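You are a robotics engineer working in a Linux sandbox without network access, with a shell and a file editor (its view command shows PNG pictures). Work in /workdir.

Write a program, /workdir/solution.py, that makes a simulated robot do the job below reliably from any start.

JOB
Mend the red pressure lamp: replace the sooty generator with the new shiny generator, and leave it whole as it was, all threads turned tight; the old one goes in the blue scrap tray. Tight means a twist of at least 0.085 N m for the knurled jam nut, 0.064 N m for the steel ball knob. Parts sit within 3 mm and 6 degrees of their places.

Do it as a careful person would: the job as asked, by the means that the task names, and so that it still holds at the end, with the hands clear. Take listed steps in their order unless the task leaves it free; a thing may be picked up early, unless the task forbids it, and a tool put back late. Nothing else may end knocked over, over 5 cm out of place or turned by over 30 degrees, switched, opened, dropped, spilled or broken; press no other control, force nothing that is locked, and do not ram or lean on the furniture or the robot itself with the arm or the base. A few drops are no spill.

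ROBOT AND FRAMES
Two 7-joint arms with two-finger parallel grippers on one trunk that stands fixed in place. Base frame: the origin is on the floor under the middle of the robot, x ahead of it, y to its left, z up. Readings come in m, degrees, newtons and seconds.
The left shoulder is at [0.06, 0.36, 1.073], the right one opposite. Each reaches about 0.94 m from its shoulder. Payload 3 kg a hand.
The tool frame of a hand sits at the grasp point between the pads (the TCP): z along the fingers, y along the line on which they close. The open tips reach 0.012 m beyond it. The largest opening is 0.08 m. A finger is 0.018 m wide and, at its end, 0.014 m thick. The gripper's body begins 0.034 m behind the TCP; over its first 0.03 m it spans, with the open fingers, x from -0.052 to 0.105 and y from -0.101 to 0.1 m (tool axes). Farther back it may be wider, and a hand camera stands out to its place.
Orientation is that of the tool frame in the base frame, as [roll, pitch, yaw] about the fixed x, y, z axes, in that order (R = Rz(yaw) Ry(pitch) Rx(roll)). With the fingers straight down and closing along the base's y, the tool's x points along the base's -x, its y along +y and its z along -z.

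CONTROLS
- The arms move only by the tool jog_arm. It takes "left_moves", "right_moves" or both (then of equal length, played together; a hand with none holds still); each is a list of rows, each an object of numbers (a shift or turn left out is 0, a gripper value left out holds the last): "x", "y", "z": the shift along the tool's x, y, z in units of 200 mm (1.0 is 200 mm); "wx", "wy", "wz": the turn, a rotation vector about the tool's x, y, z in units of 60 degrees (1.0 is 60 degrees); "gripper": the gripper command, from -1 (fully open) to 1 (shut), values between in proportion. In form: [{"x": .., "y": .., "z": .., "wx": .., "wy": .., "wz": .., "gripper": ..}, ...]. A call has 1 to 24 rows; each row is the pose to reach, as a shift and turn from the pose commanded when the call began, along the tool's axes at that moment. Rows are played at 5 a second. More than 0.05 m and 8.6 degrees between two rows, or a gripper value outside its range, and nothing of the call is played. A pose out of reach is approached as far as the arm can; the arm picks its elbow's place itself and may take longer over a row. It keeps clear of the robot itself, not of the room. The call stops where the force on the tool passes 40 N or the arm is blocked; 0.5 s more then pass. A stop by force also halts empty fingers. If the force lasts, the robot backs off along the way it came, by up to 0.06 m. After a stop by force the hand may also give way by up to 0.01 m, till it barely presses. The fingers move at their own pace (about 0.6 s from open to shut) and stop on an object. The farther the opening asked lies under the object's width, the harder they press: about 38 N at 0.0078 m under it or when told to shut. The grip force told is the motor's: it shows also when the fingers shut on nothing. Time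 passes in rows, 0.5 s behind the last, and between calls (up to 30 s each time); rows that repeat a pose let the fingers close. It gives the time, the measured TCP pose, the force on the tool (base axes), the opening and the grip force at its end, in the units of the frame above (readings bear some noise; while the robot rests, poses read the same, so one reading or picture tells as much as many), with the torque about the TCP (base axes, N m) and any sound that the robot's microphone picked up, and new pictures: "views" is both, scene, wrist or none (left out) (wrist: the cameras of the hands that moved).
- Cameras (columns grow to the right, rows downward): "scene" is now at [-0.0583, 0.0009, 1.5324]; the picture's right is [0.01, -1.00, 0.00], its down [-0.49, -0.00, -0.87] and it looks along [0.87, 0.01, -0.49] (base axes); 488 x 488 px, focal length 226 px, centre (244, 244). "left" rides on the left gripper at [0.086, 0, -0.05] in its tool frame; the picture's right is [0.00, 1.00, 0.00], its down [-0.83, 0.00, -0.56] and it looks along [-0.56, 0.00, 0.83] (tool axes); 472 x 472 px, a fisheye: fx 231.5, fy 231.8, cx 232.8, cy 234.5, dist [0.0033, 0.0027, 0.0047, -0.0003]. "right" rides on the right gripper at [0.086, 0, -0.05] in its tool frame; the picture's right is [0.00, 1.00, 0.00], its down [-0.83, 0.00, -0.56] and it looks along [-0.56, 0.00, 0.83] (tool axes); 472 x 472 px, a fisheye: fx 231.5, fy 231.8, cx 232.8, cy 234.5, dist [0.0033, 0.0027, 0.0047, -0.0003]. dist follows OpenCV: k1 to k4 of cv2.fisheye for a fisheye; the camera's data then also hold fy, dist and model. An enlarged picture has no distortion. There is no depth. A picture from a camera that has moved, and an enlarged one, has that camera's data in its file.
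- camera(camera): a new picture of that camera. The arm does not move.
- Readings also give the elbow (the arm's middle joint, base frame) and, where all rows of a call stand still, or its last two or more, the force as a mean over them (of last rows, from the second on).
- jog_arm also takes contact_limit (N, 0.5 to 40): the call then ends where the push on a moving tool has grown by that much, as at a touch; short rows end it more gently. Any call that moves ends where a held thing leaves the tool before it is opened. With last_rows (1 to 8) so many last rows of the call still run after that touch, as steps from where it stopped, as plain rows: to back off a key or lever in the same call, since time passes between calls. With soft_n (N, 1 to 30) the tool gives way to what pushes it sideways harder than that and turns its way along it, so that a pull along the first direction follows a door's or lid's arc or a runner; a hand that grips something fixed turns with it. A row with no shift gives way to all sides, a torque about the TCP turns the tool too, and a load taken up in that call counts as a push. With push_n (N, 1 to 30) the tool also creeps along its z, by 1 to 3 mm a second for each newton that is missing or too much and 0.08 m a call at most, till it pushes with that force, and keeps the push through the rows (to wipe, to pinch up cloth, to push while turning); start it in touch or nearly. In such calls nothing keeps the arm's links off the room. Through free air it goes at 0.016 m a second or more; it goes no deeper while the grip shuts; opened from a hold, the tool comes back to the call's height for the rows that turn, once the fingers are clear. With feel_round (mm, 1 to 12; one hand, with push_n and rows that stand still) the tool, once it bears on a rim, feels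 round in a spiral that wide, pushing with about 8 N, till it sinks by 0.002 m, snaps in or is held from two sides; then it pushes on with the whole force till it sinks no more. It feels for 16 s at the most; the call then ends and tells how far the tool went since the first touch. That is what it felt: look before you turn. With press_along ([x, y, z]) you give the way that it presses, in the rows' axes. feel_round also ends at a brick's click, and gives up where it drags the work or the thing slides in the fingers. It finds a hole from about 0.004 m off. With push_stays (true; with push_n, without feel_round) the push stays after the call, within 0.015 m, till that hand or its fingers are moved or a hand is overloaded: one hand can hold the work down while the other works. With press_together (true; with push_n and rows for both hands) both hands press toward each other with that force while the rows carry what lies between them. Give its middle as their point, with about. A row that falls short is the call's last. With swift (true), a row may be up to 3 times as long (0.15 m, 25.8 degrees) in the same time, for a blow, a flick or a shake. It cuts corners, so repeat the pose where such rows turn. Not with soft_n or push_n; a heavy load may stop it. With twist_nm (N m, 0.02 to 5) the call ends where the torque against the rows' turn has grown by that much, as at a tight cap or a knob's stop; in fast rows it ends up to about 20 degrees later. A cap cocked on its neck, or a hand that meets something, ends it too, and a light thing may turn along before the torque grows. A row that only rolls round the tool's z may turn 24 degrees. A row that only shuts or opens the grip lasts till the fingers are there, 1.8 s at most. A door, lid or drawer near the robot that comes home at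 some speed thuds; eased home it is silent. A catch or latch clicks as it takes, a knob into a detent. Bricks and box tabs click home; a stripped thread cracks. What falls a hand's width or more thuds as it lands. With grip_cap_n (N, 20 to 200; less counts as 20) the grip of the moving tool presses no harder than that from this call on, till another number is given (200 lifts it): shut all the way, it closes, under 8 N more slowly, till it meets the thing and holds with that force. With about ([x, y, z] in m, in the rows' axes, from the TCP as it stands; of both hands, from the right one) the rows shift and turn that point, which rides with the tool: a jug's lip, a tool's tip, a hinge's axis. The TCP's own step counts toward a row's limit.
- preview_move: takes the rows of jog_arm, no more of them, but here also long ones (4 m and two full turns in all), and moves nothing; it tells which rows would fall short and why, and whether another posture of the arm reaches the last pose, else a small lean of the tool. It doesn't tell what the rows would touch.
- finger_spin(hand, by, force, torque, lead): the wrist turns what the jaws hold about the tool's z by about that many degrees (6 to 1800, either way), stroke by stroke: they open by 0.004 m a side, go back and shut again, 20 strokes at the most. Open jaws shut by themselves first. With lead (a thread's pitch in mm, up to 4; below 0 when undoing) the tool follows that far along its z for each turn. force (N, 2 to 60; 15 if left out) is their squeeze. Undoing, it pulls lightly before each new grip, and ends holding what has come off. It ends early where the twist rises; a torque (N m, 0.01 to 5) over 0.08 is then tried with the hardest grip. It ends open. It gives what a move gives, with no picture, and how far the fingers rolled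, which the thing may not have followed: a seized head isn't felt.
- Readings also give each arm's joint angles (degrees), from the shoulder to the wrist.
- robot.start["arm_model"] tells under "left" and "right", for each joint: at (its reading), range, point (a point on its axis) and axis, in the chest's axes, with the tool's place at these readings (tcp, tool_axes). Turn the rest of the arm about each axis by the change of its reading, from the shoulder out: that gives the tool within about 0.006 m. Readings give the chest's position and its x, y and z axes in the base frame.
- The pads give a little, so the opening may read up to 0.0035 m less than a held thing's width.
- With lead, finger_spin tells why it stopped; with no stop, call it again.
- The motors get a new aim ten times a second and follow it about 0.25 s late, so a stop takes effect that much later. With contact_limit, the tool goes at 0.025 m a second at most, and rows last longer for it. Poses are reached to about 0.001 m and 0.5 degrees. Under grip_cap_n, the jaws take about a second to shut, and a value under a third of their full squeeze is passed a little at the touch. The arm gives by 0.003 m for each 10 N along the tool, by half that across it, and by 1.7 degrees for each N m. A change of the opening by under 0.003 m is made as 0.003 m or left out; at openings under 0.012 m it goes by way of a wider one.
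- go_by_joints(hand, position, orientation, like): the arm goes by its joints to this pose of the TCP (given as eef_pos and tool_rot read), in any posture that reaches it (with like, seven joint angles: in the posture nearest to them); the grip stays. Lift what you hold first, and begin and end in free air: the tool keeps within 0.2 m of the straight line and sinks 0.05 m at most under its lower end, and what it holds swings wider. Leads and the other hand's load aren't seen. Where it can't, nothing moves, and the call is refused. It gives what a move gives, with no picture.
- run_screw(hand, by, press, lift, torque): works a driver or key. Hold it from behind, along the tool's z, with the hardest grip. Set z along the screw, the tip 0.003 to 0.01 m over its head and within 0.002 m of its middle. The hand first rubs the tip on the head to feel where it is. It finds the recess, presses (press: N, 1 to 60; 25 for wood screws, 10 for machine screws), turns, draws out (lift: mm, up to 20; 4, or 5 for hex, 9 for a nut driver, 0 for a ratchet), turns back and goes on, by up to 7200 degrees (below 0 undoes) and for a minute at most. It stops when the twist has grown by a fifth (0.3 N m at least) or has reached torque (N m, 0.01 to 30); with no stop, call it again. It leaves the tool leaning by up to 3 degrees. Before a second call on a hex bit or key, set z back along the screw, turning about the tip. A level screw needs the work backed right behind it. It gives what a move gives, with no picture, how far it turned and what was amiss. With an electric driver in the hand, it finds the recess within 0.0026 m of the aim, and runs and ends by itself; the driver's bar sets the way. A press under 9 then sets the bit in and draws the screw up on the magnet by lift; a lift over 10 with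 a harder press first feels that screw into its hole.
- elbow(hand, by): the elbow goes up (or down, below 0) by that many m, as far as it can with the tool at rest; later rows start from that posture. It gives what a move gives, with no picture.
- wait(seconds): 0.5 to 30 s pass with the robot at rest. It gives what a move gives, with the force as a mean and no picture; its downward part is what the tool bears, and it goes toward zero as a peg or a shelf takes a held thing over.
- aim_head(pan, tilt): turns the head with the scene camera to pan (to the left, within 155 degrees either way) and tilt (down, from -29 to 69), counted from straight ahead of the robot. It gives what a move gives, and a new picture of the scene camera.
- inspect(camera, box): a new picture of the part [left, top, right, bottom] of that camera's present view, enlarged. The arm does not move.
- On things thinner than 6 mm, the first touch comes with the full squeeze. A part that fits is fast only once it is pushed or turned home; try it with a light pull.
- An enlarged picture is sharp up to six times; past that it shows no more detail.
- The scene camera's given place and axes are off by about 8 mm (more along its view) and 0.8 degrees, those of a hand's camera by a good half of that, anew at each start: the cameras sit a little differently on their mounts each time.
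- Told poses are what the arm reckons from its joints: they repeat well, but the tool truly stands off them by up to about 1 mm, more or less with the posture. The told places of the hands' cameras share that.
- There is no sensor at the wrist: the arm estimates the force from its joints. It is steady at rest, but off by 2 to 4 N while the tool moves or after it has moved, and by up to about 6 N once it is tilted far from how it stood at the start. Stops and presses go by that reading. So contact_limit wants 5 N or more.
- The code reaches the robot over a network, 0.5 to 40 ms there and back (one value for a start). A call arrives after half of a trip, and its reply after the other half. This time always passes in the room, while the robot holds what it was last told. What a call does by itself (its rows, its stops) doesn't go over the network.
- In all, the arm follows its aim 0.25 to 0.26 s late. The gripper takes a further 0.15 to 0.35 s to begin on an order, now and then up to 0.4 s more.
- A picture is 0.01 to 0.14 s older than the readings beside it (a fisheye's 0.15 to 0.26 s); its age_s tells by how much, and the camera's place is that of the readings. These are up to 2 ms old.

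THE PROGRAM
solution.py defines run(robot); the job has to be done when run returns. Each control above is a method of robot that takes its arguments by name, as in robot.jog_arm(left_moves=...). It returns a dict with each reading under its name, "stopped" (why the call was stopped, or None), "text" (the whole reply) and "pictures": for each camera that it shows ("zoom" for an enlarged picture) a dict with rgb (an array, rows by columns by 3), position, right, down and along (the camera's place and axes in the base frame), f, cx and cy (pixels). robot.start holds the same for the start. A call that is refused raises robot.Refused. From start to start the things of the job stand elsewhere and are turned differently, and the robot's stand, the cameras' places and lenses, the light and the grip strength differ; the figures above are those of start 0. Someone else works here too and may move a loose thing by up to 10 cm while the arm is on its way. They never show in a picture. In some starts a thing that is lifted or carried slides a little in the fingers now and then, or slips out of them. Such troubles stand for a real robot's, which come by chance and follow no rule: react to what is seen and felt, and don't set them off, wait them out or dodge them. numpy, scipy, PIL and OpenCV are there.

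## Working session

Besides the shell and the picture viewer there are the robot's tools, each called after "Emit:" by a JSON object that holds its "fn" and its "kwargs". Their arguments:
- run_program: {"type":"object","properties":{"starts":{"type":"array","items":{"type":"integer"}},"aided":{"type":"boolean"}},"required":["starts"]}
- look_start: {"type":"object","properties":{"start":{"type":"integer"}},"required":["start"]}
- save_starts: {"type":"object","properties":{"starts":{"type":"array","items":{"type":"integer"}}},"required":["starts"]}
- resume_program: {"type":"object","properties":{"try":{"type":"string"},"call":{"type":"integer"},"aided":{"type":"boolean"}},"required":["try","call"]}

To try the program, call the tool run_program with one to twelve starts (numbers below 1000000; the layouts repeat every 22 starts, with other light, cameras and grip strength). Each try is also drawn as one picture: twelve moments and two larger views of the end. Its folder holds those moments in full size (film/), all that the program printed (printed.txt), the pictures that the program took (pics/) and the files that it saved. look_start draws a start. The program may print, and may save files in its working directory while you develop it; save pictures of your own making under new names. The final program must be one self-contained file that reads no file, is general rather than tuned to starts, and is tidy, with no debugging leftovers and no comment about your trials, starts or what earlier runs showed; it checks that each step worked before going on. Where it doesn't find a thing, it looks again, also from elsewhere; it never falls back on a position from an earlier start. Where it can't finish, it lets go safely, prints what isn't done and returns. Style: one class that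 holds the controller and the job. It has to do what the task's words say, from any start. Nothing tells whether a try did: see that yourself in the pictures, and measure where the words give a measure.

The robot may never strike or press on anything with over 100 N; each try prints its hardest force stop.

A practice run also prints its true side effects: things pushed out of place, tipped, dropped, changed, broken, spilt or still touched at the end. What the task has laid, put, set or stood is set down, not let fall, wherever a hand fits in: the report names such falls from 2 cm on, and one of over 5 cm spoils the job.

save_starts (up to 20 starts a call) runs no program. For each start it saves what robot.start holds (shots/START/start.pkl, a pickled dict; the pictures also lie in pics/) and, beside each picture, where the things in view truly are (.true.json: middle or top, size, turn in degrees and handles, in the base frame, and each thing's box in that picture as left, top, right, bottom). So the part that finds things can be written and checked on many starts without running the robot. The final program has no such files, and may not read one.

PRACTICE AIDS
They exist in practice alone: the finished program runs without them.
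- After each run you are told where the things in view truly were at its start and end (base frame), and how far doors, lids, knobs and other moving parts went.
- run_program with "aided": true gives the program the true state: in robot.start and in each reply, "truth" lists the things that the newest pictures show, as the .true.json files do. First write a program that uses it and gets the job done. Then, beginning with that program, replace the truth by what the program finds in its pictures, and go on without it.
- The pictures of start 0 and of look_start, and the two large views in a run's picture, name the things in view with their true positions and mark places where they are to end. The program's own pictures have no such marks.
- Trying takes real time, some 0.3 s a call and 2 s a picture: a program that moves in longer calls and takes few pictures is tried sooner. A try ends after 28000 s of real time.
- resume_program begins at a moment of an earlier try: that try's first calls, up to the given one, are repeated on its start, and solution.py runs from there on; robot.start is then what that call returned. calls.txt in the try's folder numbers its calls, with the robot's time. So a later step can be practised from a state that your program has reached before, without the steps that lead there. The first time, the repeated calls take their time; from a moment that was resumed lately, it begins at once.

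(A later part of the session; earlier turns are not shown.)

```bash
cd /workdir; sed -n 860,1260p dev/final.py
```

```text
            self.carry(level(self.held_foot(), foot[2] + entry), step=.01)
        raise RuntimeError(f'the {name} does not go into its place')

    def put(self, place, yaw, entry, landmark=None):
        """Carries the held part over everything and sets it down."""
        height = self.top() + .02
        self.lift(height)
        self.carry(level(place(self.held['left'].name), height), yaw)
        self.set_down(place, entry, landmark)

    def open_fingers(self, hand='left'):
        held, self.held[hand] = self.held[hand], None
        self.grip(held.opening, hand)
        return held.name

    def confirm(self, name, place):
        """Backs off from a part that has been let go, and checks that it stands at its place."""
        self.places[name] = place
        self.rise(PARTS[name].hover, step=.015)
        self.spot(name)
        if not self.is_near(name, place, .004):
            raise RuntimeError(f'the {name} does not stand where it was put')

    def release(self):
        name = self.open_fingers()
        self.confirm(name, self.places[name])

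    def park(self, yaw, entry=.025, landmark=None):
        self.put(self.parking, yaw, entry, landmark)
        self.release()

    # ------------------------------------------------------------ threads and the snap

    def spin(self, by, **options):
        """Turns what is between the fingers with the wrist. Returns why it stopped, or ''."""
        yaw, joint = self.aims['left'][0], self.now['left_joint angles'][6]
        reply = self.call('finger_spin', hand='left', by=by, lead=float(np.sign(by) * THREAD_PITCH * 1000), **options)
        self.aims['left'] = self.heading('left', yaw + self.now['left_joint angles'][6] - joint), 0
        return reply['stopped'] or ''

    def unscrew_knob(self, hold):
        if not any('come off' in self.spin(-1080) for _ in range(5)):
            raise RuntimeError('the knob does not come off')
        self.places['knob'] = self.tcp() - PARTS['knob'].grip * UP
        self.grasp(hold)

    def nut_yaws(self):
        """The ends of a stroke on the nut, on the side where the wrist never comes straight."""
        first = bearing(self.places['stub'] - SHOULDERS['left']) + 17 - 180
        return first, first + STROKE

    def track_lamp(self):
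        """Notes how the lamp has turned about the nut. Returns by how much."""
        before, stub = self.lamp_yaw(), self.places['stub']
        self.find('gallery', .015)
        self.places['stub'] = stub
        return abs(wrap(self.lamp_yaw() - before))

    def unscrew_nut(self, hold):
        """The generator stands in the way of the palm, so the tilted hand turns the nut from the side."""
        nut, (first, last) = PARTS['nut'], self.nut_yaws()
        point, lead = self.tcp() - .001 * UP, THREAD_PITCH * 1.25 * STROKE / 360
        self.places['stub'] = level(self.places['nut'], self.board[2])
        on_thread = self.places['nut'][2] < self.mouth('nut')[2] - .002
        for strokes in (22 * on_thread, 3, 3, 3):
            for _ in range(strokes):
                self.move(point, first, turn=8.3)
                self.grip(0, force=20)
                point[2] = min(point[2] + lead, self.mouth('nut')[2] + nut.grip)
                self.move(point, last, turn=7.3)
                self.grip(nut.opening)
            self.track_lamp()
            self.places['nut'] = self.mouth('nut')
            self.move(self.mouth('nut') + nut.grip * UP)
            self.grasp(hold)
            if self.rise(.008, step=.002, contact_limit=6):
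                return
            self.move(point)
            self.open_fingers()
        raise RuntimeError('the nut does not come off')

    def twist(self, angle, count):
        """Turns the nut clockwise in count rows while pressing the lamp down. Returns whether it resisted."""
        path = [(.0035, 0), (.007, 0), (.007, 0)] + [(.007, angle * (row + 1) / count) for row in range(count)]
        down = self.tool().T @ -UP
        rows = [jog_row(depth * down, turn * down) for depth, turn in path + [(.007, angle), (0, angle)]]
        resisted = not self.jog(rows, twist_nm=.25)
        self.aims['left'] = self.heading('left', self.aims['left'][0]), self.aims['left'][1]
        return resisted

    def screw_nut(self):
        """Runs the nut down with quick strokes, then twists till it holds out twice or the lamp turns with it."""
        nut, (first, last) = PARTS['nut'], self.nut_yaws()
        point, lead = self.mouth('nut') + (nut.grip - .001) * UP, THREAD_PITCH * 1.25 * STROKE / 360
        self.places['nut'] = self.seat('nut')
        self.track_lamp()
        for _ in range(16):
            self.move(point, last, turn=8.3)
            self.grip(0, force=20)
            point -= lead * UP
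            self.move(point - .0007 * UP, first, turn=7.3)
            self.grip(nut.opening)
            if self.track_lamp() > 5:
                break
        for _ in range(12):
            self.move(level(point, self.seat('nut')[2] + nut.grip), last, turn=8.3)
            self.grip(0)
            tight = any(self.twist(STROKE / 3, 8) and self.twist(12, 8) or self.track_lamp() > 5 for _ in range(3))
            self.grip(nut.opening)
            if tight:
                return
        raise RuntimeError('the nut does not tighten')

    def pull_burner(self, hold):
        """Pulls the burner out of its snap while the right hand holds the lamp down."""
        self.grasp(hold)
        point = self.on_lamp(-.014, -.037, .130)
        try:
            self.move(point - .08 * toward(40) + .025 * UP, 40, 60, 'right', opening=0)
            self.move(point + .009 * UP, hand='right', contact_limit=7)
            if self.move(point - .008 * UP, hand='right', step=.002, contact_limit=5):
                raise RuntimeError("the right hand does not feel the lamp's deck")
            self.rise(-.003, 'right')
            self.rise(.012, step=.002)
        finally:
            self.rest_right()

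    def push_burner(self):
        for force in (26, 28, 30):
            if 'snap' in self.call('jog_arm', left_moves=[{'x': 0}] * 14, push_n=force)['text']:
                return True
        return False

    # ------------------------------------------------------------ the steps of the job

    def survey(self):
        """Finds the lamp, measures the camera's mount on its hood, and finds how the board lies."""
        self.move(RIGHT_REST, 40, 30, 'right')
        for y in (.15, 0, .3):
            self.move(np.array([.55, y, LOOKOUT]), 0, 15)
            overview = self.look(np.array([.7, y, .9]), .8)
            closer = [self.look(eye + way, .4) for eye, way in red_patches(overview, self.mount)]
            guess = find_hood(closer, self.mount)
            if guess is not None:
                self.move(level(guess, LOOKOUT))
                hood = find_hood([self.look(guess, .25)], self.mount)
                if hood is not None and np.linalg.norm(hood - guess) < .025:
                    break
        else:
            raise RuntimeError('the red lamp is nowhere to be seen')
        self.board = self.calibrate(hood) - PARTS['hood'].seat * UP
        board = locate(overview, MODELS['board'], self.board, [.015, .015, 0, 0, 0, 45], self.mount)[0]
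        if board.support < MODELS['board']['least']:
            raise RuntimeError('the repair board is not under the lamp')
        self.board_yaw = self.burner_yaw = bearing(board.turn[:, 0])
        self.places = dict(gallery=self.board, stud=self.board, stub=self.on_board(-STUB_RADIUS, 0, 0),
                           block=self.on_board(*BLOCK))
        self.places.update({name: self.seat(name) for name in PARTS})
        self.places['new generator'] = self.parking('new generator')
        self.tray = find_tray(overview, self.board[2] + TRAY_RIM)

    def calibrate(self, hood):
        """Finds the mount with which pictures from all round agree on the hood's place, and returns that place."""
        shape, views, feet = MODELS['hood'], [], []
        for yaw, tilt, place in CALIBRATION_POSES:
            self.move(hood + place, yaw, tilt)
            view = self.look(hood + shape['middle'] * UP, shape['size'])
            fit = locate(view, shape, hood, [.02] * 3, self.mount)[0]
            if fit.support > shape['least']:
                views.append(view)
                feet.append(fit.foot)
                hood = np.mean(feet, axis=0)
        if len(views) < 5:
            raise RuntimeError('the hood is not seen from enough sides')
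        equations = np.vstack([np.hstack([np.eye(3), -view['tool']]) for view in views])
        hood, shift = np.linalg.lstsq(equations, np.concatenate(feet), rcond=None)[0].reshape(2, 3)
        state = np.r_[hood, 0, 0, 0, self.mount[:3] + shift, self.mount[3:]]
        state = refine(views, shape, state, state, np.repeat([.01, 0, .01, 1], 3), (6, 4, 3, 2, 1.5, 1.5))
        self.mount = state[6:]
        return state[:3]

    def remove_knob(self):
        self.take('knob', 0)
        self.park(self.board_yaw - 75)

    def remove_hood(self):
        self.take('hood', self.board_yaw - 45)
        self.park(self.board_yaw - 70)

    def measure_lamp_yaw(self):
        """The burner shows how the lamp is turned, and so where the parts under it are."""
        self.travel(self.seat('burner') + .18 * UP, self.board_yaw)
        self.spot('burner')
        self.places['stub'] = self.places['gallery'] - STUB_RADIUS * toward(self.burner_yaw)
        self.places.update({name: self.seat(name) for name in ('cup', 'nut', 'old generator')})

    def remove_globe(self):
        self.take('globe', self.lamp_yaw() - 140, -45)
        self.park(self.board_yaw - 150, .04, 'block')

    def lead_burner(self, place, yaw):
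        """Takes the burner between the socket and the block, low and round the generator."""
        height = self.board[2] + .141
        self.lift(height)
        turned = self.aims['left'][0] + wrap(yaw - bearing((self.tool() @ self.held['left'].turn)[:, 0]))
        self.carry(self.on_lamp(.03, .03, .141), turned, step=.02)
        self.carry(level(place('burner'), height), step=.02)
        self.burner_yaw = yaw

    def remove_burner(self):
        self.take('burner', self.burner_yaw)
        self.lead_burner(self.parking, self.board_yaw)
        self.set_down(self.parking, .05, 'block')
        self.release()

    def remove_cup(self):
        if not self.held['left']:
            self.travel(self.seat('cup') + .09 * UP, self.lamp_yaw())
            self.spot('gallery')
            if apart(self.places['cup'], self.seat('cup')) < .01:
                self.places['cup'] = self.seat('cup')
        self.take('cup', self.lamp_yaw())
        self.park(self.lamp_yaw() + 25)

    def remove_nut(self):
        self.take('nut', self.nut_yaws()[0], -45)
        self.park(self.lamp_yaw() - 120)

    def scrap_generator(self):
        name = 'old generator'
        self.rest_left()
        if not self.held['right'] and name not in self.fallen:
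            self.places[name] = self.seat(name)
            point = self.places[name] + PARTS[name].grip * UP
            self.move(point - .07 * toward(50) + .028 * UP, 50, 60, 'right', opening=PARTS[name].opening)
            self.move(point - .03 * toward(50) + .003 * UP, 50, 70, 'right')
            self.move(point, hand='right')
            self.grasp(self.hold(name, self.places[name], np.eye(3), 50, 70), 'right')
            self.rise(.04, 'right', step=.005)
            self.move(point - .13 * toward(60) + .05 * UP, hand='right')
        if not (self.held['right'] and self.lay_in_tray()):
            self.undone.append('put the sooty generator in the tray')
        del self.places[name]
        self.rest_right()

    def look_for_tray(self):
        for place in ((-.06, -.19, .24), (0, -.25, .3), (-.03, -.12, .3)):
            self.move(level(self.tcp('right'), max(self.tcp('right')[2], self.board[2] + .2)), hand='right')
            self.move(self.on_board(*place), 40, 0, 'right')
            tray = self.see_tray(level(self.tcp('right'), self.board[2]), .45)
            if tray:
                return tray
        raise RuntimeError('the blue tray is nowhere to be seen')

    def see_tray(self, point, size=.25):
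        return find_tray(self.look(point, size, 'right'), self.board[2] + TRAY_RIM)

    def tray_pose(self, tray):
        """TCP and yaw at which the right hand has most room to lay the generator along the tray's middle."""
        yaws = [30 + wrap(2 * (tray.yaw - 30)) / 2 + turn for turn in (0, 15, -15, 30, -30, -180, -165, -195)]
        poses = [(tray.middle + along * toward(yaw), yaw, 2e-5 * abs(yaw - yaws[0]) + .1 * abs(along - .016))
                 for yaw in yaws if yaw > -150 for along in (.016, .008, .024)]
        return max(poses, key=lambda pose: self.room('right', pose[0], attitude(pose[1], -12), .02, 0) - pose[2])[:2]

    def lay_in_tray(self):
        """Lays the held generator in the tray. Returns whether it is then seen there."""
        tray = self.look_for_tray()
        for _ in range(4):
            point, yaw = self.tray_pose(tray)
            self.move(point + .15 * UP, yaw, -12, 'right')
            self.move(point + .06 * UP, hand='right')
            expected, tray = tray, self.see_tray(tray.middle) or self.look_for_tray()
            if apart(tray.middle, expected.middle) < .015 and apart(self.tcp('right'), point) < .01:
                break
            self.rise(.09, 'right')
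        else:
            raise RuntimeError('the tray does not stay in one place')
        point += tray.middle - expected.middle
        self.move(point + .02 * UP, hand='right', contact_limit=8)
        if not any(not self.move(point - .012 * UP, hand='right', step=.002, contact_limit=5)
                   and self.tcp('right')[2] < point[2] + .01 for _ in range(2)):
            raise RuntimeError("the generator does not reach the tray's floor")
        self.rise(.0015, 'right')
        self.held['right'] = None
        self.grip(.018, 'right')
        self.rise(.13, 'right', step=.02)
        self.tray = self.see_tray(tray.middle)
        return bool(self.tray) and self.tray.covered > .02

    def fit_generator(self):
        self.take('new generator', 60)
        self.put(self.seat, 60 + self.lamp_yaw() - self.board_yaw, .033, 'stub')
        self.release()

    def fit_nut(self):
        self.take('nut', self.lamp_yaw() - 120, -45)
        self.put(self.mouth, self.nut_yaws()[1], .087, 'gallery')
        self.open_fingers()
        cup_parked = not self.is_astray('cup')
        self.screw_nut()
        self.confirm('nut', self.seat('nut'))
        self.places['stub'] = level(self.places['nut'], self.board[2])
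        self.track_lamp()
        if cup_parked:
            self.places['cup'] = self.parking('cup')
        self.rest_left()

    def fit_cup(self):
        self.take('cup', self.lamp_yaw() + 25)
        self.put(self.seat, self.lamp_yaw(), .063, 'gallery')
        self.release()

    def fit_burner(self):
        self.take('burner', self.burner_yaw)
        self.lead_burner(self.mouth, self.lamp_yaw())
        self.set_down(self.mouth, .026, 'gallery')
        snapped = self.push_burner()
        self.open_fingers()
        self.jog([jog_row(-.04 * UP, np.zeros(3))])
        self.move(self.seat('burner') + .15 * UP)
        self.confirm('burner', self.seat('burner'))
        if not snapped:
            raise RuntimeError('the burner does not snap home')
        self.places['stud'] = level(self.places['burner'], self.board[2])

    def fit_globe(self):
        self.take('globe', self.board_yaw - 150, -45)
        self.put(self.seat, self.lamp_yaw() - 140, .04, 'gallery')
        self.release()

    def fit_hood(self):
        self.take('hood', self.board_yaw - 70)
        self.put(self.seat, self.lamp_yaw() - 45, .03)
        self.release()
        self.rest_left()

    def fit_knob(self):
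        self.take('knob', self.board_yaw - 75)
        self.put(self.mouth, 0, .014, 'stud')
        self.held['left'] = None
        if not any('twist' in self.spin(1080, torque=.1) for _ in range(5)):
            raise RuntimeError('the knob does not tighten')
        self.confirm('knob', self.seat('knob'))
        self.rest_left()

    # ------------------------------------------------------------ the job

    def recover(self):
        """Opens fingers that are shut on anything but their part, and takes an empty right hand aside."""
        for hand, held in self.held.items():
            if not held and self.now[hand + '_gripper_force'] > 5:
                self.grip(min(self.now[hand + '_opening'] + .011, .08), hand)
        if self.board is not None and not self.held['right']:
            self.rest_right()

    def let_go(self):
        """Sets down whatever is held, at its parking place or else on what lies beneath, and clears the hands."""
        with suppress(RuntimeError, self.robot.Refused):
            if self.held['left']:
                self.park(self.aims['left'][0])
        for hand in SHOULDERS:
            with suppress(RuntimeError, self.robot.Refused):
                if self.held[hand]:
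                    self.move(level(self.tcp(hand), self.board[2]), hand=hand, contact_limit=6)
                    self.open_fingers(hand)
        with suppress(RuntimeError, self.robot.Refused):
            self.recover()
            if self.places:
                self.rest_left()

    def attempt(self, what, step):
        for again in range(4):
            try:
                if again:
                    self.recover()
                step()
                return True
            except (RuntimeError, self.robot.Refused) as trouble:
                print(f'Trying to {what}: {trouble}')
        return False

    def run(self):
        steps = [('find the lamp', self.survey), ('take off the knob', self.remove_knob),
                 ('take off the hood', self.remove_hood), ('see how the lamp is turned', self.measure_lamp_yaw),
                 ('take off the globe', self.remove_globe), ('pull the burner', self.remove_burner),
                 ('take off the cup', self.remove_cup), ('unscrew the jam nut', self.remove_nut),
                 ('scrap the sooty generator', self.scrap_generator), ('fit the new generator', self.fit_generator),
                 ('tighten the jam nut', self.fit_nut), ('fit the cup', self.fit_cup),
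                 ('fit the burner', self.fit_burner), ('fit the globe', self.fit_globe),
                 ('fit the hood', self.fit_hood), ('tighten the knob', self.fit_knob)]
        while steps and self.attempt(*steps[0]):
            del steps[0]
        if steps:
            self.let_go()
        self.undone += [what for what, _ in steps]
        print('Not done: ' + ', '.join(self.undone) if self.undone else 'The lamp is mended.')


def run(robot):
    Mender(robot).run()
```

```bash
cd /workdir; cat dev/mock.py dev/faults.py dev/wrap.py tools/build.py tools/pics.py
```

```text
import sys, json, pickle, importlib
import numpy as np
from types import SimpleNamespace as NS
from scipy.spatial.transform import Rotation as Rot
sys.path.insert(0,'/workdir/dev')
import final as F
from final import UP, PARTS, MODELS, rotations, toward, apart, level

def truth(n):
    T={}
    import glob
    for f in glob.glob(f'/workdir/shots/{n}/pics/*.true.json'):
        for t in json.load(open(f))['things']: T[t['name']]=t
    return T

class Mock:
    class Refused(Exception): pass
    def __init__(s,n,fault=None):
        s.start=pickle.load(open(f'/workdir/shots/{n}/start.pkl','rb'))
        T=truth(n); s.T=T; s.fault=fault
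        s.L=np.array([*T['steel ball knob']['centre'][:2],.832]); s.yaw=T['red lamp fount']['yaw']+90 if 'red lamp fount' in T else 0
        s.byaw=0.
        s.G=s.L-.027*toward(s.yaw)
        s.block=s.L+F.BLOCK
        s.P={k:(s.G if p.base=='stub' else s.L)+p.seat*UP for k,p in PARTS.items()}
        s.P['new generator']=s.L+F.BOARD_PLACES['new generator']
        t=T['scrap']; s.tray=NS(middle=level(t['top'],.85),yaw=t['yaw'],covered=0,misfit=0)
        s.p={h:np.array(s.start[h+'_eef_pos']) for h in F.SHOULDERS}
        s.R={h:Rot.from_euler('xyz',s.start[h+'_tool_rot'],degrees=True).as_matrix() for h in F.SHOULDERS}
        s.op={h:.08 for h in F.SHOULDERS}; s.held={h:None for h in F.SHOULDERS}; s.gf={h:0 for h in F.SHOULDERS}
        s.t=0; s.n=0; s.tw=0; s.rows=[]; s.looks=0; s.fixed={'nut','burner','knob'}; s.strokes=0; s.step=''
    def reply(s,stopped=None,text=''):
        s.n+=1
        r=dict(stopped=stopped,text=text,time_s=s.t)
        for h in s.p:
            r.update({h+'_eef_pos':list(s.p[h]),h+'_tool_rot':list(Rot.from_matrix(s.R[h]).as_euler('xyz',degrees=True)),h+'_opening':s.op[h],h+'_gripper_force':s.gf[h],h+'_ft_force':[0,0,0],h+'_joint angles':[0,0,8,0,0,0,0]})
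        if s.fault: s.fault(s)
        return r
    def floor(s,name,f):
        if name=='old generator': return .832-.1
        base=s.G if PARTS[name].base=='stub' else s.L
        if apart(f,base)<.004: return .832+PARTS[name].seat+PARTS[name].proud
        if apart(f,s.L)<.06: return .832+.115
        if name=='burner' and apart(f,s.block)<.004: return .835
        if name=='new generator': return .836
        return .832
    def gripto(s,h,w):
        if s.held[h]:
            if w>PARTS[s.held[h][0]].width:
                if s.held[h][0]=='old generator': s.tray.covered=.05; s.P['old generator']=np.array([0,0,0.])
                s.held[h]=None; s.op[h]=w; s.gf[h]=0
            return
        c=[(np.linalg.norm(f+PARTS[k].grip*UP+PARTS[k].beside*toward(F.bearing(s.R[h][:,1])-180)-s.p[h]),k) for k,f in s.P.items()]
        d,k=min(c)
        if d<.009 and w<PARTS[k].width<s.op[h]:
            s.held[h]=(k,s.R[h].T@(s.P[k]-s.p[h])); s.op[h]=PARTS[k].width; s.gf[h]=30
        else: s.op[h]=max(w,0); s.gf[h]=30 if w<=0 else 0
    def jog_arm(s,left_moves=None,right_moves=None,**k):
        h='left' if left_moves else 'right'; rows=left_moves or right_moves
        assert 1<=len(rows)<=24
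        p0,R0=s.p[h].copy(),s.R[h].copy()
        if 'push_n' in k:
            s.P['burner'][2]=.832+.113; s.t+=3; return s.reply(text='heard: snap')
        for r in rows:
            p=p0+R0@np.array([r.get(a,0)*.2 for a in 'xyz']); R=R0@rotations([r.get('w'+a,0)*60 for a in 'xyz'])
            if np.linalg.norm(p-s.p[h])>.05 or np.linalg.norm(F.rotation_vector(R.T@s.R[h]))>8.6: raise s.Refused('row too long %s'%s.step)
            s.t+=max(.2,np.linalg.norm(p-s.p[h])/.025 if 'contact_limit' in k else 0)
            if 'gripper' in r:
                assert -1<=r['gripper']<=1
                s.gripto(h,(1-r['gripper'])*.04)
            stop=False
            if s.held[h]:
                name,off=s.held[h]; f=p+R@off
                if name=='nut' and ('contact_limit' not in k) and apart(f,s.G)<.004 and f[2]<.832+.13:
                    turn=F.rotation_vector(R@s.R[h].T)[2]
                    if 'twist_nm' in k and s.P['nut'][2]<=.832+.1161 and turn<0: return s.reply('the torque grew by the amount asked')
                    s.P['nut'][2]=np.clip(s.P['nut'][2]+turn/360*.0014,.832+.116,.832+.1215)
                    s.held[h]=(name,R.T@(s.P['nut']-p))
                else:
                    z=s.floor(name,f)
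                    if 'contact_limit' in k and p[2]<s.p[h][2] and f[2]<z: p[2]+=z-f[2]; f[2]=z; stop=True
                    if name=='old generator' and p[2]<.832+.016: p[2]=.832+.016; stop=True
                    s.P[name]=f
            elif h=='right' and 'contact_limit' in k and apart(p,s.L)<.06 and p[2]<.832+.130: p[2]=.832+.130; stop=True
            s.p[h],s.R[h]=p,R
            s.rows.append((s.step,h,p.copy(),R.copy(),s.op[h],s.held[h],{a:b.copy() for a,b in s.P.items()}))
            if stop: return s.reply('push grew as much as asked')
        s.t+=.5
        return s.reply()
    def wait(s,seconds): s.t+=seconds; return s.reply()
    def go_by_joints(s,**k): return s.reply()
    def finger_spin(s,hand,by,lead,torque=None):
        s.held['left']=None; s.op['left']=.032; s.t+=30
        s.P['knob'][2]=.832+(.266 if by<0 else .26); s.p['left'][2]=s.P['knob'][2]+.015
        return s.reply('it has come off its thread' if by<0 else 'the twist at the wrist rose')
    def inspect(s,camera,box):
        assert 0<=box[0]<box[2]<=472 and 0<=box[1]<box[3]<=472,box
        s.looks+=1; s.n+=1
        A=F.CAMERA_AXES@s.R[camera].T
        return dict(pictures=dict(zoom=dict(rgb=np.zeros((64,64,3),np.uint8),right=A[0],down=A[1],along=A[2],f=100.,cx=32,cy=32)),stopped=None,text='')

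def install(m):
    def which(shape): return next(k for k,v in MODELS.items() if v['rings'] is shape['rings'])
    def locate(view,shape,foot,spread,mount,budget=0,keep=8):
        k=which(shape)
        true={'board':m.L,'block':m.block,'gallery':m.L,'stub':m.G,'stud':m.L}.get(k)
        if true is None: true=m.P[k]
        sp=np.pad(np.array(spread,float),(0,3))[:3]
        ok=np.all(np.abs(true-foot)<sp+.005)
        f=np.where(sp>0,true,foot) if ok else foot+.001
        turn=rotations((m.byaw if k=='board' else m.yaw)*UP) if not (k=='burner' and m.held['left']) else shape['turn']
        return [NS(foot=np.array(f),turn=turn,support=.8 if ok else .1)]
    F.locate=locate
    F.find_hood=lambda v,mt: m.P['hood']+.003
    F.find_tray=lambda v,z: NS(**vars(m.tray))
    F.has_tint=lambda *a: True
    F.refine=lambda views,shape,state,*a: state

def play(n,fault=None):
    m=Mock(n,fault); install(m); j=F.Mender(m); m.job=j
    at=j.attempt
    def attempt(what,step):
        m.step=what; return at(what,step)
    j.attempt=attempt
    j.run()
    return m

def clear(m):
    out={}
    for step,h,p,R,op,held,P in m.rows[::2]:
        pts=F.arm_points(h,p,R,op)
        cols=[('lamp',m.L+rotations(m.yaw*UP)@[x,y,z],r,0) for x,y,r,z in F.LAMP_BODY]
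        near=[k for k,f in P.items() if np.linalg.norm((f+PARTS[k].grip*UP-p)[:2])<.012+PARTS[k].beside]
        cols+=[(k,f+z*UP,r,f[2]) for k,f in P.items() if k not in near for r,z in PARTS[k].columns]
        g={}
        for k,top,r,lo in cols:
            g[k]=min(g.get(k,9),np.maximum(np.linalg.norm(pts[:,:2]-top[:2],axis=1)-r,pts[:,2]-top[2]).min())
        x,y,z=(pts-m.L).T
        g['card']=np.maximum(np.maximum(.3-y,z-.27),np.abs(x)-.115).min(); g['lantern']=np.maximum(.2-x,z-.3).min()
        if held and held[0]!='old generator':
            k=held[0]; f=P[k]
            for k2,top,r,lo in cols:
                if apart(f,top)>.012 and k2!=k:
                    g['held-'+k2]=min(g.get('held-'+k2,9),max(apart(f,top)-r-PARTS[k].columns[0][0],f[2]-top[2]))
        o=out.setdefault((step,h),{})
        for k,v in g.items(): o[k]=min(o.get(k,9),v)
        y=R[:,1]; lean=np.degrees(np.arcsin(abs(y[2]))); tilt=np.degrees(np.arccos(np.clip(-R[2,2],-1,1)))
        if held and h=='left':
            o['lean']=min(o.get('lean',0),-min(abs(tilt),max(abs(tilt-45),lean))/1000)
    return out

if __name__=='__main__':
    for n in map(int,sys.argv[1:]):
        m=play(n); print(n,m.L,'calls',m.n,'looks',m.looks,'t',round(m.t))
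        for k,o in clear(m).items():
            b={a:round(v*1000) for a,v in o.items() if v<.012 and not (a=='lean' and v>-.001)}
            if b: print('   ',k,b)
import sys; sys.path.insert(0,'dev')
from mock import *
def mover(name,step,d):
    def f(m):
        if not getattr(m,'done',0) and m.step==step and apart(m.p['left'],m.P[name])<.07 and m.p['left'][2]-m.P[name][2]-PARTS[name].grip<.09:
            m.done=1; m.P[name]=m.P[name]+d; print('  moved',name,m.P[name]-m.L)
    return f
def slip(name,step,z):
    def f(m):
        if not getattr(m,'done',0) and m.step==step and m.held['left'] and z(m.P[name]-m.L):
            m.done=1; m.held['left']=None; m.op['left']=0; m.P[name][2]=m.floor(name,m.P[name]); print('  slipped',name,m.P[name]-m.L)
    return f
cases=[mover('knob','tighten the knob',[.05,-.01,0]),mover('hood','fit the hood',[.06,-.03,0]),mover('nut','tighten the jam nut',[-.05,-.06,-.115]),
 mover('cup','fit the cup',[.03,.07,-.115]),mover('cup','fit the cup',[-.02,.03,0]),mover('globe','fit the globe',[0,-.04,0]),mover('burner','fit the burner',[0,-.05,-.003]),mover('new generator','fit the new generator',[.05,.02,0]),
 slip('knob','take off the knob',lambda f:f[1]>.08),slip('hood','take off the hood',lambda f:f[2]>.22),slip('globe','take off the globe',lambda f:f[2]>.13),slip('burner','pull the burner',lambda f:f[2]>.13),
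 slip('cup','take off the cup',lambda f:f[2]>.16),slip('nut','unscrew the jam nut',lambda f:f[2]>.14),slip('new generator','fit the new generator',lambda f:f[2]>.01),
 slip('nut','tighten the jam nut',lambda f:f[2]>.13),slip('cup','fit the cup',lambda f:f[2]>.13),slip('burner','fit the burner',lambda f:f[2]>.02),slip('globe','fit the globe',lambda f:f[2]>.02),slip('hood','fit the hood',lambda f:f[2]>.02),slip('knob','tighten the knob',lambda f:f[2]>.02)]
for c in cases:
    m=play(3,c); print('   calls',m.n,{k:np.round((v-m.L)*1000).astype(int).tolist() for k,v in m.P.items() if k!='old generator' and np.linalg.norm(v-(m.G if PARTS[k].base=='stub' else m.L)-PARTS[k].seat*UP)>.002})


# ---- development logging
import pickle as _pickle, copy as _copy, traceback as _tb, time as _time
_RESUME = {}
_NAMES = {'knob': 'steel ball knob', 'hood': 'red enamel hood', 'globe': 'dusty glass globe', 'burner': 'tarnished burner', 'cup': 'preheater cup',
          'nut': 'knurled jam nut', 'old generator': 'sooty generator', 'new generator': 'shiny generator', 'gallery': 'red lamp fount', 'board': 'red lamp fount',
          'stud': 'tarnished burner', 'stub': 'red lamp fount'}
_D = SimpleNamespace(n=0, pic=0, T={}, fresh=set(), lines=[], states=[], job=None, fits=[], best=[])


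def _say(*a):
    _D.lines.append(' '.join(str(x) for x in a))


def _mm(v):
    return np.round(np.asarray(v) * 1000, 1).tolist()


def _rel(p):
    return _mm(p - _D.job.board) if _D.job.board is not None else _mm(p)


def _foot(name):
    t = _D.T.get(_NAMES.get(name))
    if not t or _NAMES[name] not in _D.fresh or 'foot_top_z' not in t:
        return None
    p = np.array([*t['centre'][:2], t['foot_top_z'][0]])
    if name in ('burner', 'stud'):
        p += .0127 * toward(t['yaw'] + 90)
    if name == 'stub':
        p -= .027 * toward(t['yaw'] + 90)
    if name in ('stud', 'stub', 'gallery', 'board'):
        p[2] = .832
    return p


_call0 = Mender.call


def _call(self, control, **k):
    try:
        r = _call0(self, control, **k)
    except Exception as e:
        _say('REFUSED', control, e)
        raise
    _D.n += 1
    if control == 'inspect':
        _D.pic += 1
    if r.get('truth') and control == 'inspect':
        _D.fresh = {t['name'] for t in r['truth']}
        _D.T.update({t['name']: t for t in r['truth']})
    h = 'right' if 'right_moves' in k else 'left'
    if control not in ('inspect', 'wait'):
        n = self.now
        _say(_D.n, n['time_s'], control[:4], h[0], len(k.get(h + '_moves', [])), {a: b for a, b in k.items() if 'moves' not in a and a not in ('position', 'orientation', 'like', 'hand')} or '',
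             _rel(self.tcp(h)), round(self.heading(h)), 'F', np.round(n[h + '_ft_force']).astype(int).tolist(), 'op', round(n[h + '_opening'] * 1000, 1), round(n[h + '_gripper_force']),
             'q', np.round(n[h + '_joint angles']).astype(int).tolist(), 'STOP ' + r['stopped'][:150] if r['stopped'] else '')
    for l in r['text'].split('\n'):
        if 'heard' in l or 'reach' in l or 'left the' in l or 'short' in l:
            _say('   !!', _D.n, l[:200])
    return r


Mender.call = _call
_locate0 = locate


def locate(view, shape, foot, spread, mount, *a):
    fits = _locate0(view, shape, foot, spread, mount, *a)
    name = next(k for k, v in MODELS.items() if v['rings'] is shape['rings'])
    t, f = _foot(name), fits[0]
    _D.best.append((round(float(f.support), 2), round(float(f.foot[2]), 2)))
    if _D.job.board is not None or len(a) == 0:
        held = bool(_D.job.held['left'] and _D.job.held['left'].name == name)
        _say('   see', _D.n, 'pic', _D.pic, name, 'held' * held, _rel(f.foot), 'sup %.2f' % f.support, 'moved', _mm(f.foot - foot), 'yaw %.1f' % bearing(f.turn[:, 0]) if name in ('burner', 'board') else '',
             *(('err', _mm(f.foot - t), 'true yaw', round(_D.T[_NAMES[name]]['yaw'] + 90, 1), 'tilt', _D.T[_NAMES[name]].get('tilt')) if t is not None else ()))
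        _D.fits.append(dict(n=_D.n, pic=_D.pic, name=name, held=held, guess=foot, spread=spread, foot=f.foot, sup=f.support, true=t, mount=mount, tcp=view['tcp'], op=_D.job.now['left_opening'], turn=shape['turn']))
    return fits


_tray0 = find_tray


def find_tray(view, z):
    t = _tray0(view, z)
    _say('   tray', _D.n, 'pic', _D.pic, t and (_rel(t.middle), round(t.yaw), round(t.covered, 3), round(t.misfit, 3)), _D.T.get('scrap'))
    return t


_hood0 = find_hood


def find_hood(views, mount):
    c = _time.process_time(); _D.best = []
    h = _hood0(views, mount)
    _say('   hood', _D.n, len(views), h is not None and _mm(h - _foot('hood')) if _foot('hood') is not None else h, sorted(_D.best)[::-1][:12], 'cpu %.1f' % (_time.process_time() - c))
    return h


_attempt0 = Mender.attempt


def _attempt(self, what, step):
    state = {k: _copy.deepcopy(v) for k, v in vars(self).items() if k not in ('robot', 'now', 'lenses')}
    state['lenses'] = {h: dict({k: self.lenses[h][k] for k in ('f', 'cx', 'cy')}, rgb=[0] * len(self.lenses[h]['rgb'])) for h in SHOULDERS}
    if _RESUME:
        if what != _RESUME['what'] and not _RESUME.get('on'):
            return True
        _RESUME['on'] = True
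    if _STOP and _STOP in what:
        raise SystemError('stop')
    _D.states.append(dict(what=what, n=_D.n, t=self.now['time_s'], state=state))
    _say('=====', what, 'call', _D.n, 'cpu %.0f' % _time.process_time())

    def logged():
        try:
            step()
        except Exception as e:
            _say('TROUBLE', repr(e))
            print('   (call %d)' % _D.n)
            raise
    return _attempt0(self, what, logged)


Mender.attempt = _attempt


def run(robot):
    job = _D.job = Mender(robot)
    for saved in _SAVED:
        if abs(saved['t'] - robot.start['time_s']) < .3 and robot.start['time_s'] > 0:
            _RESUME.update(saved)
            vars(job).update(saved['state'])
            break
    try:
        job.run()
    except SystemError:
        pass
    except Exception:
        print(_tb.format_exc()[-900:])
    finally:
        print('calls', _D.n, 't', job.now['time_s'])
        open('log.txt', 'w').write('\n'.join(_D.lines) + '\n')
        _pickle.dump(dict(states=_D.states, fits=_D.fits), open('log.pkl', 'wb'))


# build.py [run_folder:step-substring ...]  -> solution.py with logging (and resume states)
import sys,pickle,base64,os
saved=[]
for a in sys.argv[1:]:
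    d,w=a.split(':')
    st=[s for s in pickle.load(open(d+'/log.pkl','rb'))['states'] if w in s['what']][0]
    print(d,st['what'],'call',st['n'],'t',st['t']); saved.append(st)
open('/workdir/solution.py','w').write(open('/workdir/dev/final.py').read()+open('/workdir/dev/wrap.py').read()+(open(os.environ["EXTRA"]).read() if "EXTRA" in os.environ else "")+"_STOP = %r\n"%os.environ.get("STOP")+"import base64 as _b\n_SAVED = _pickle.loads(_b.b64decode(%r))\n"%base64.b64encode(pickle.dumps(saved)))
# pics.py run_folder cols size n n n  (ordinals of zoom pictures, as in log.txt)
import sys,subprocess,glob
d,cols,size=sys.argv[1:4]
fs=sorted(glob.glob(d+'/pics/*_zoom.png'),key=lambda f:int(f.split('/')[-1].split('_')[0]))
subprocess.run(['python3','/workdir/tools/mont.py','/tmp/m.png',cols,size]+[fs[int(n)-1] for n in sys.argv[4:]])
```

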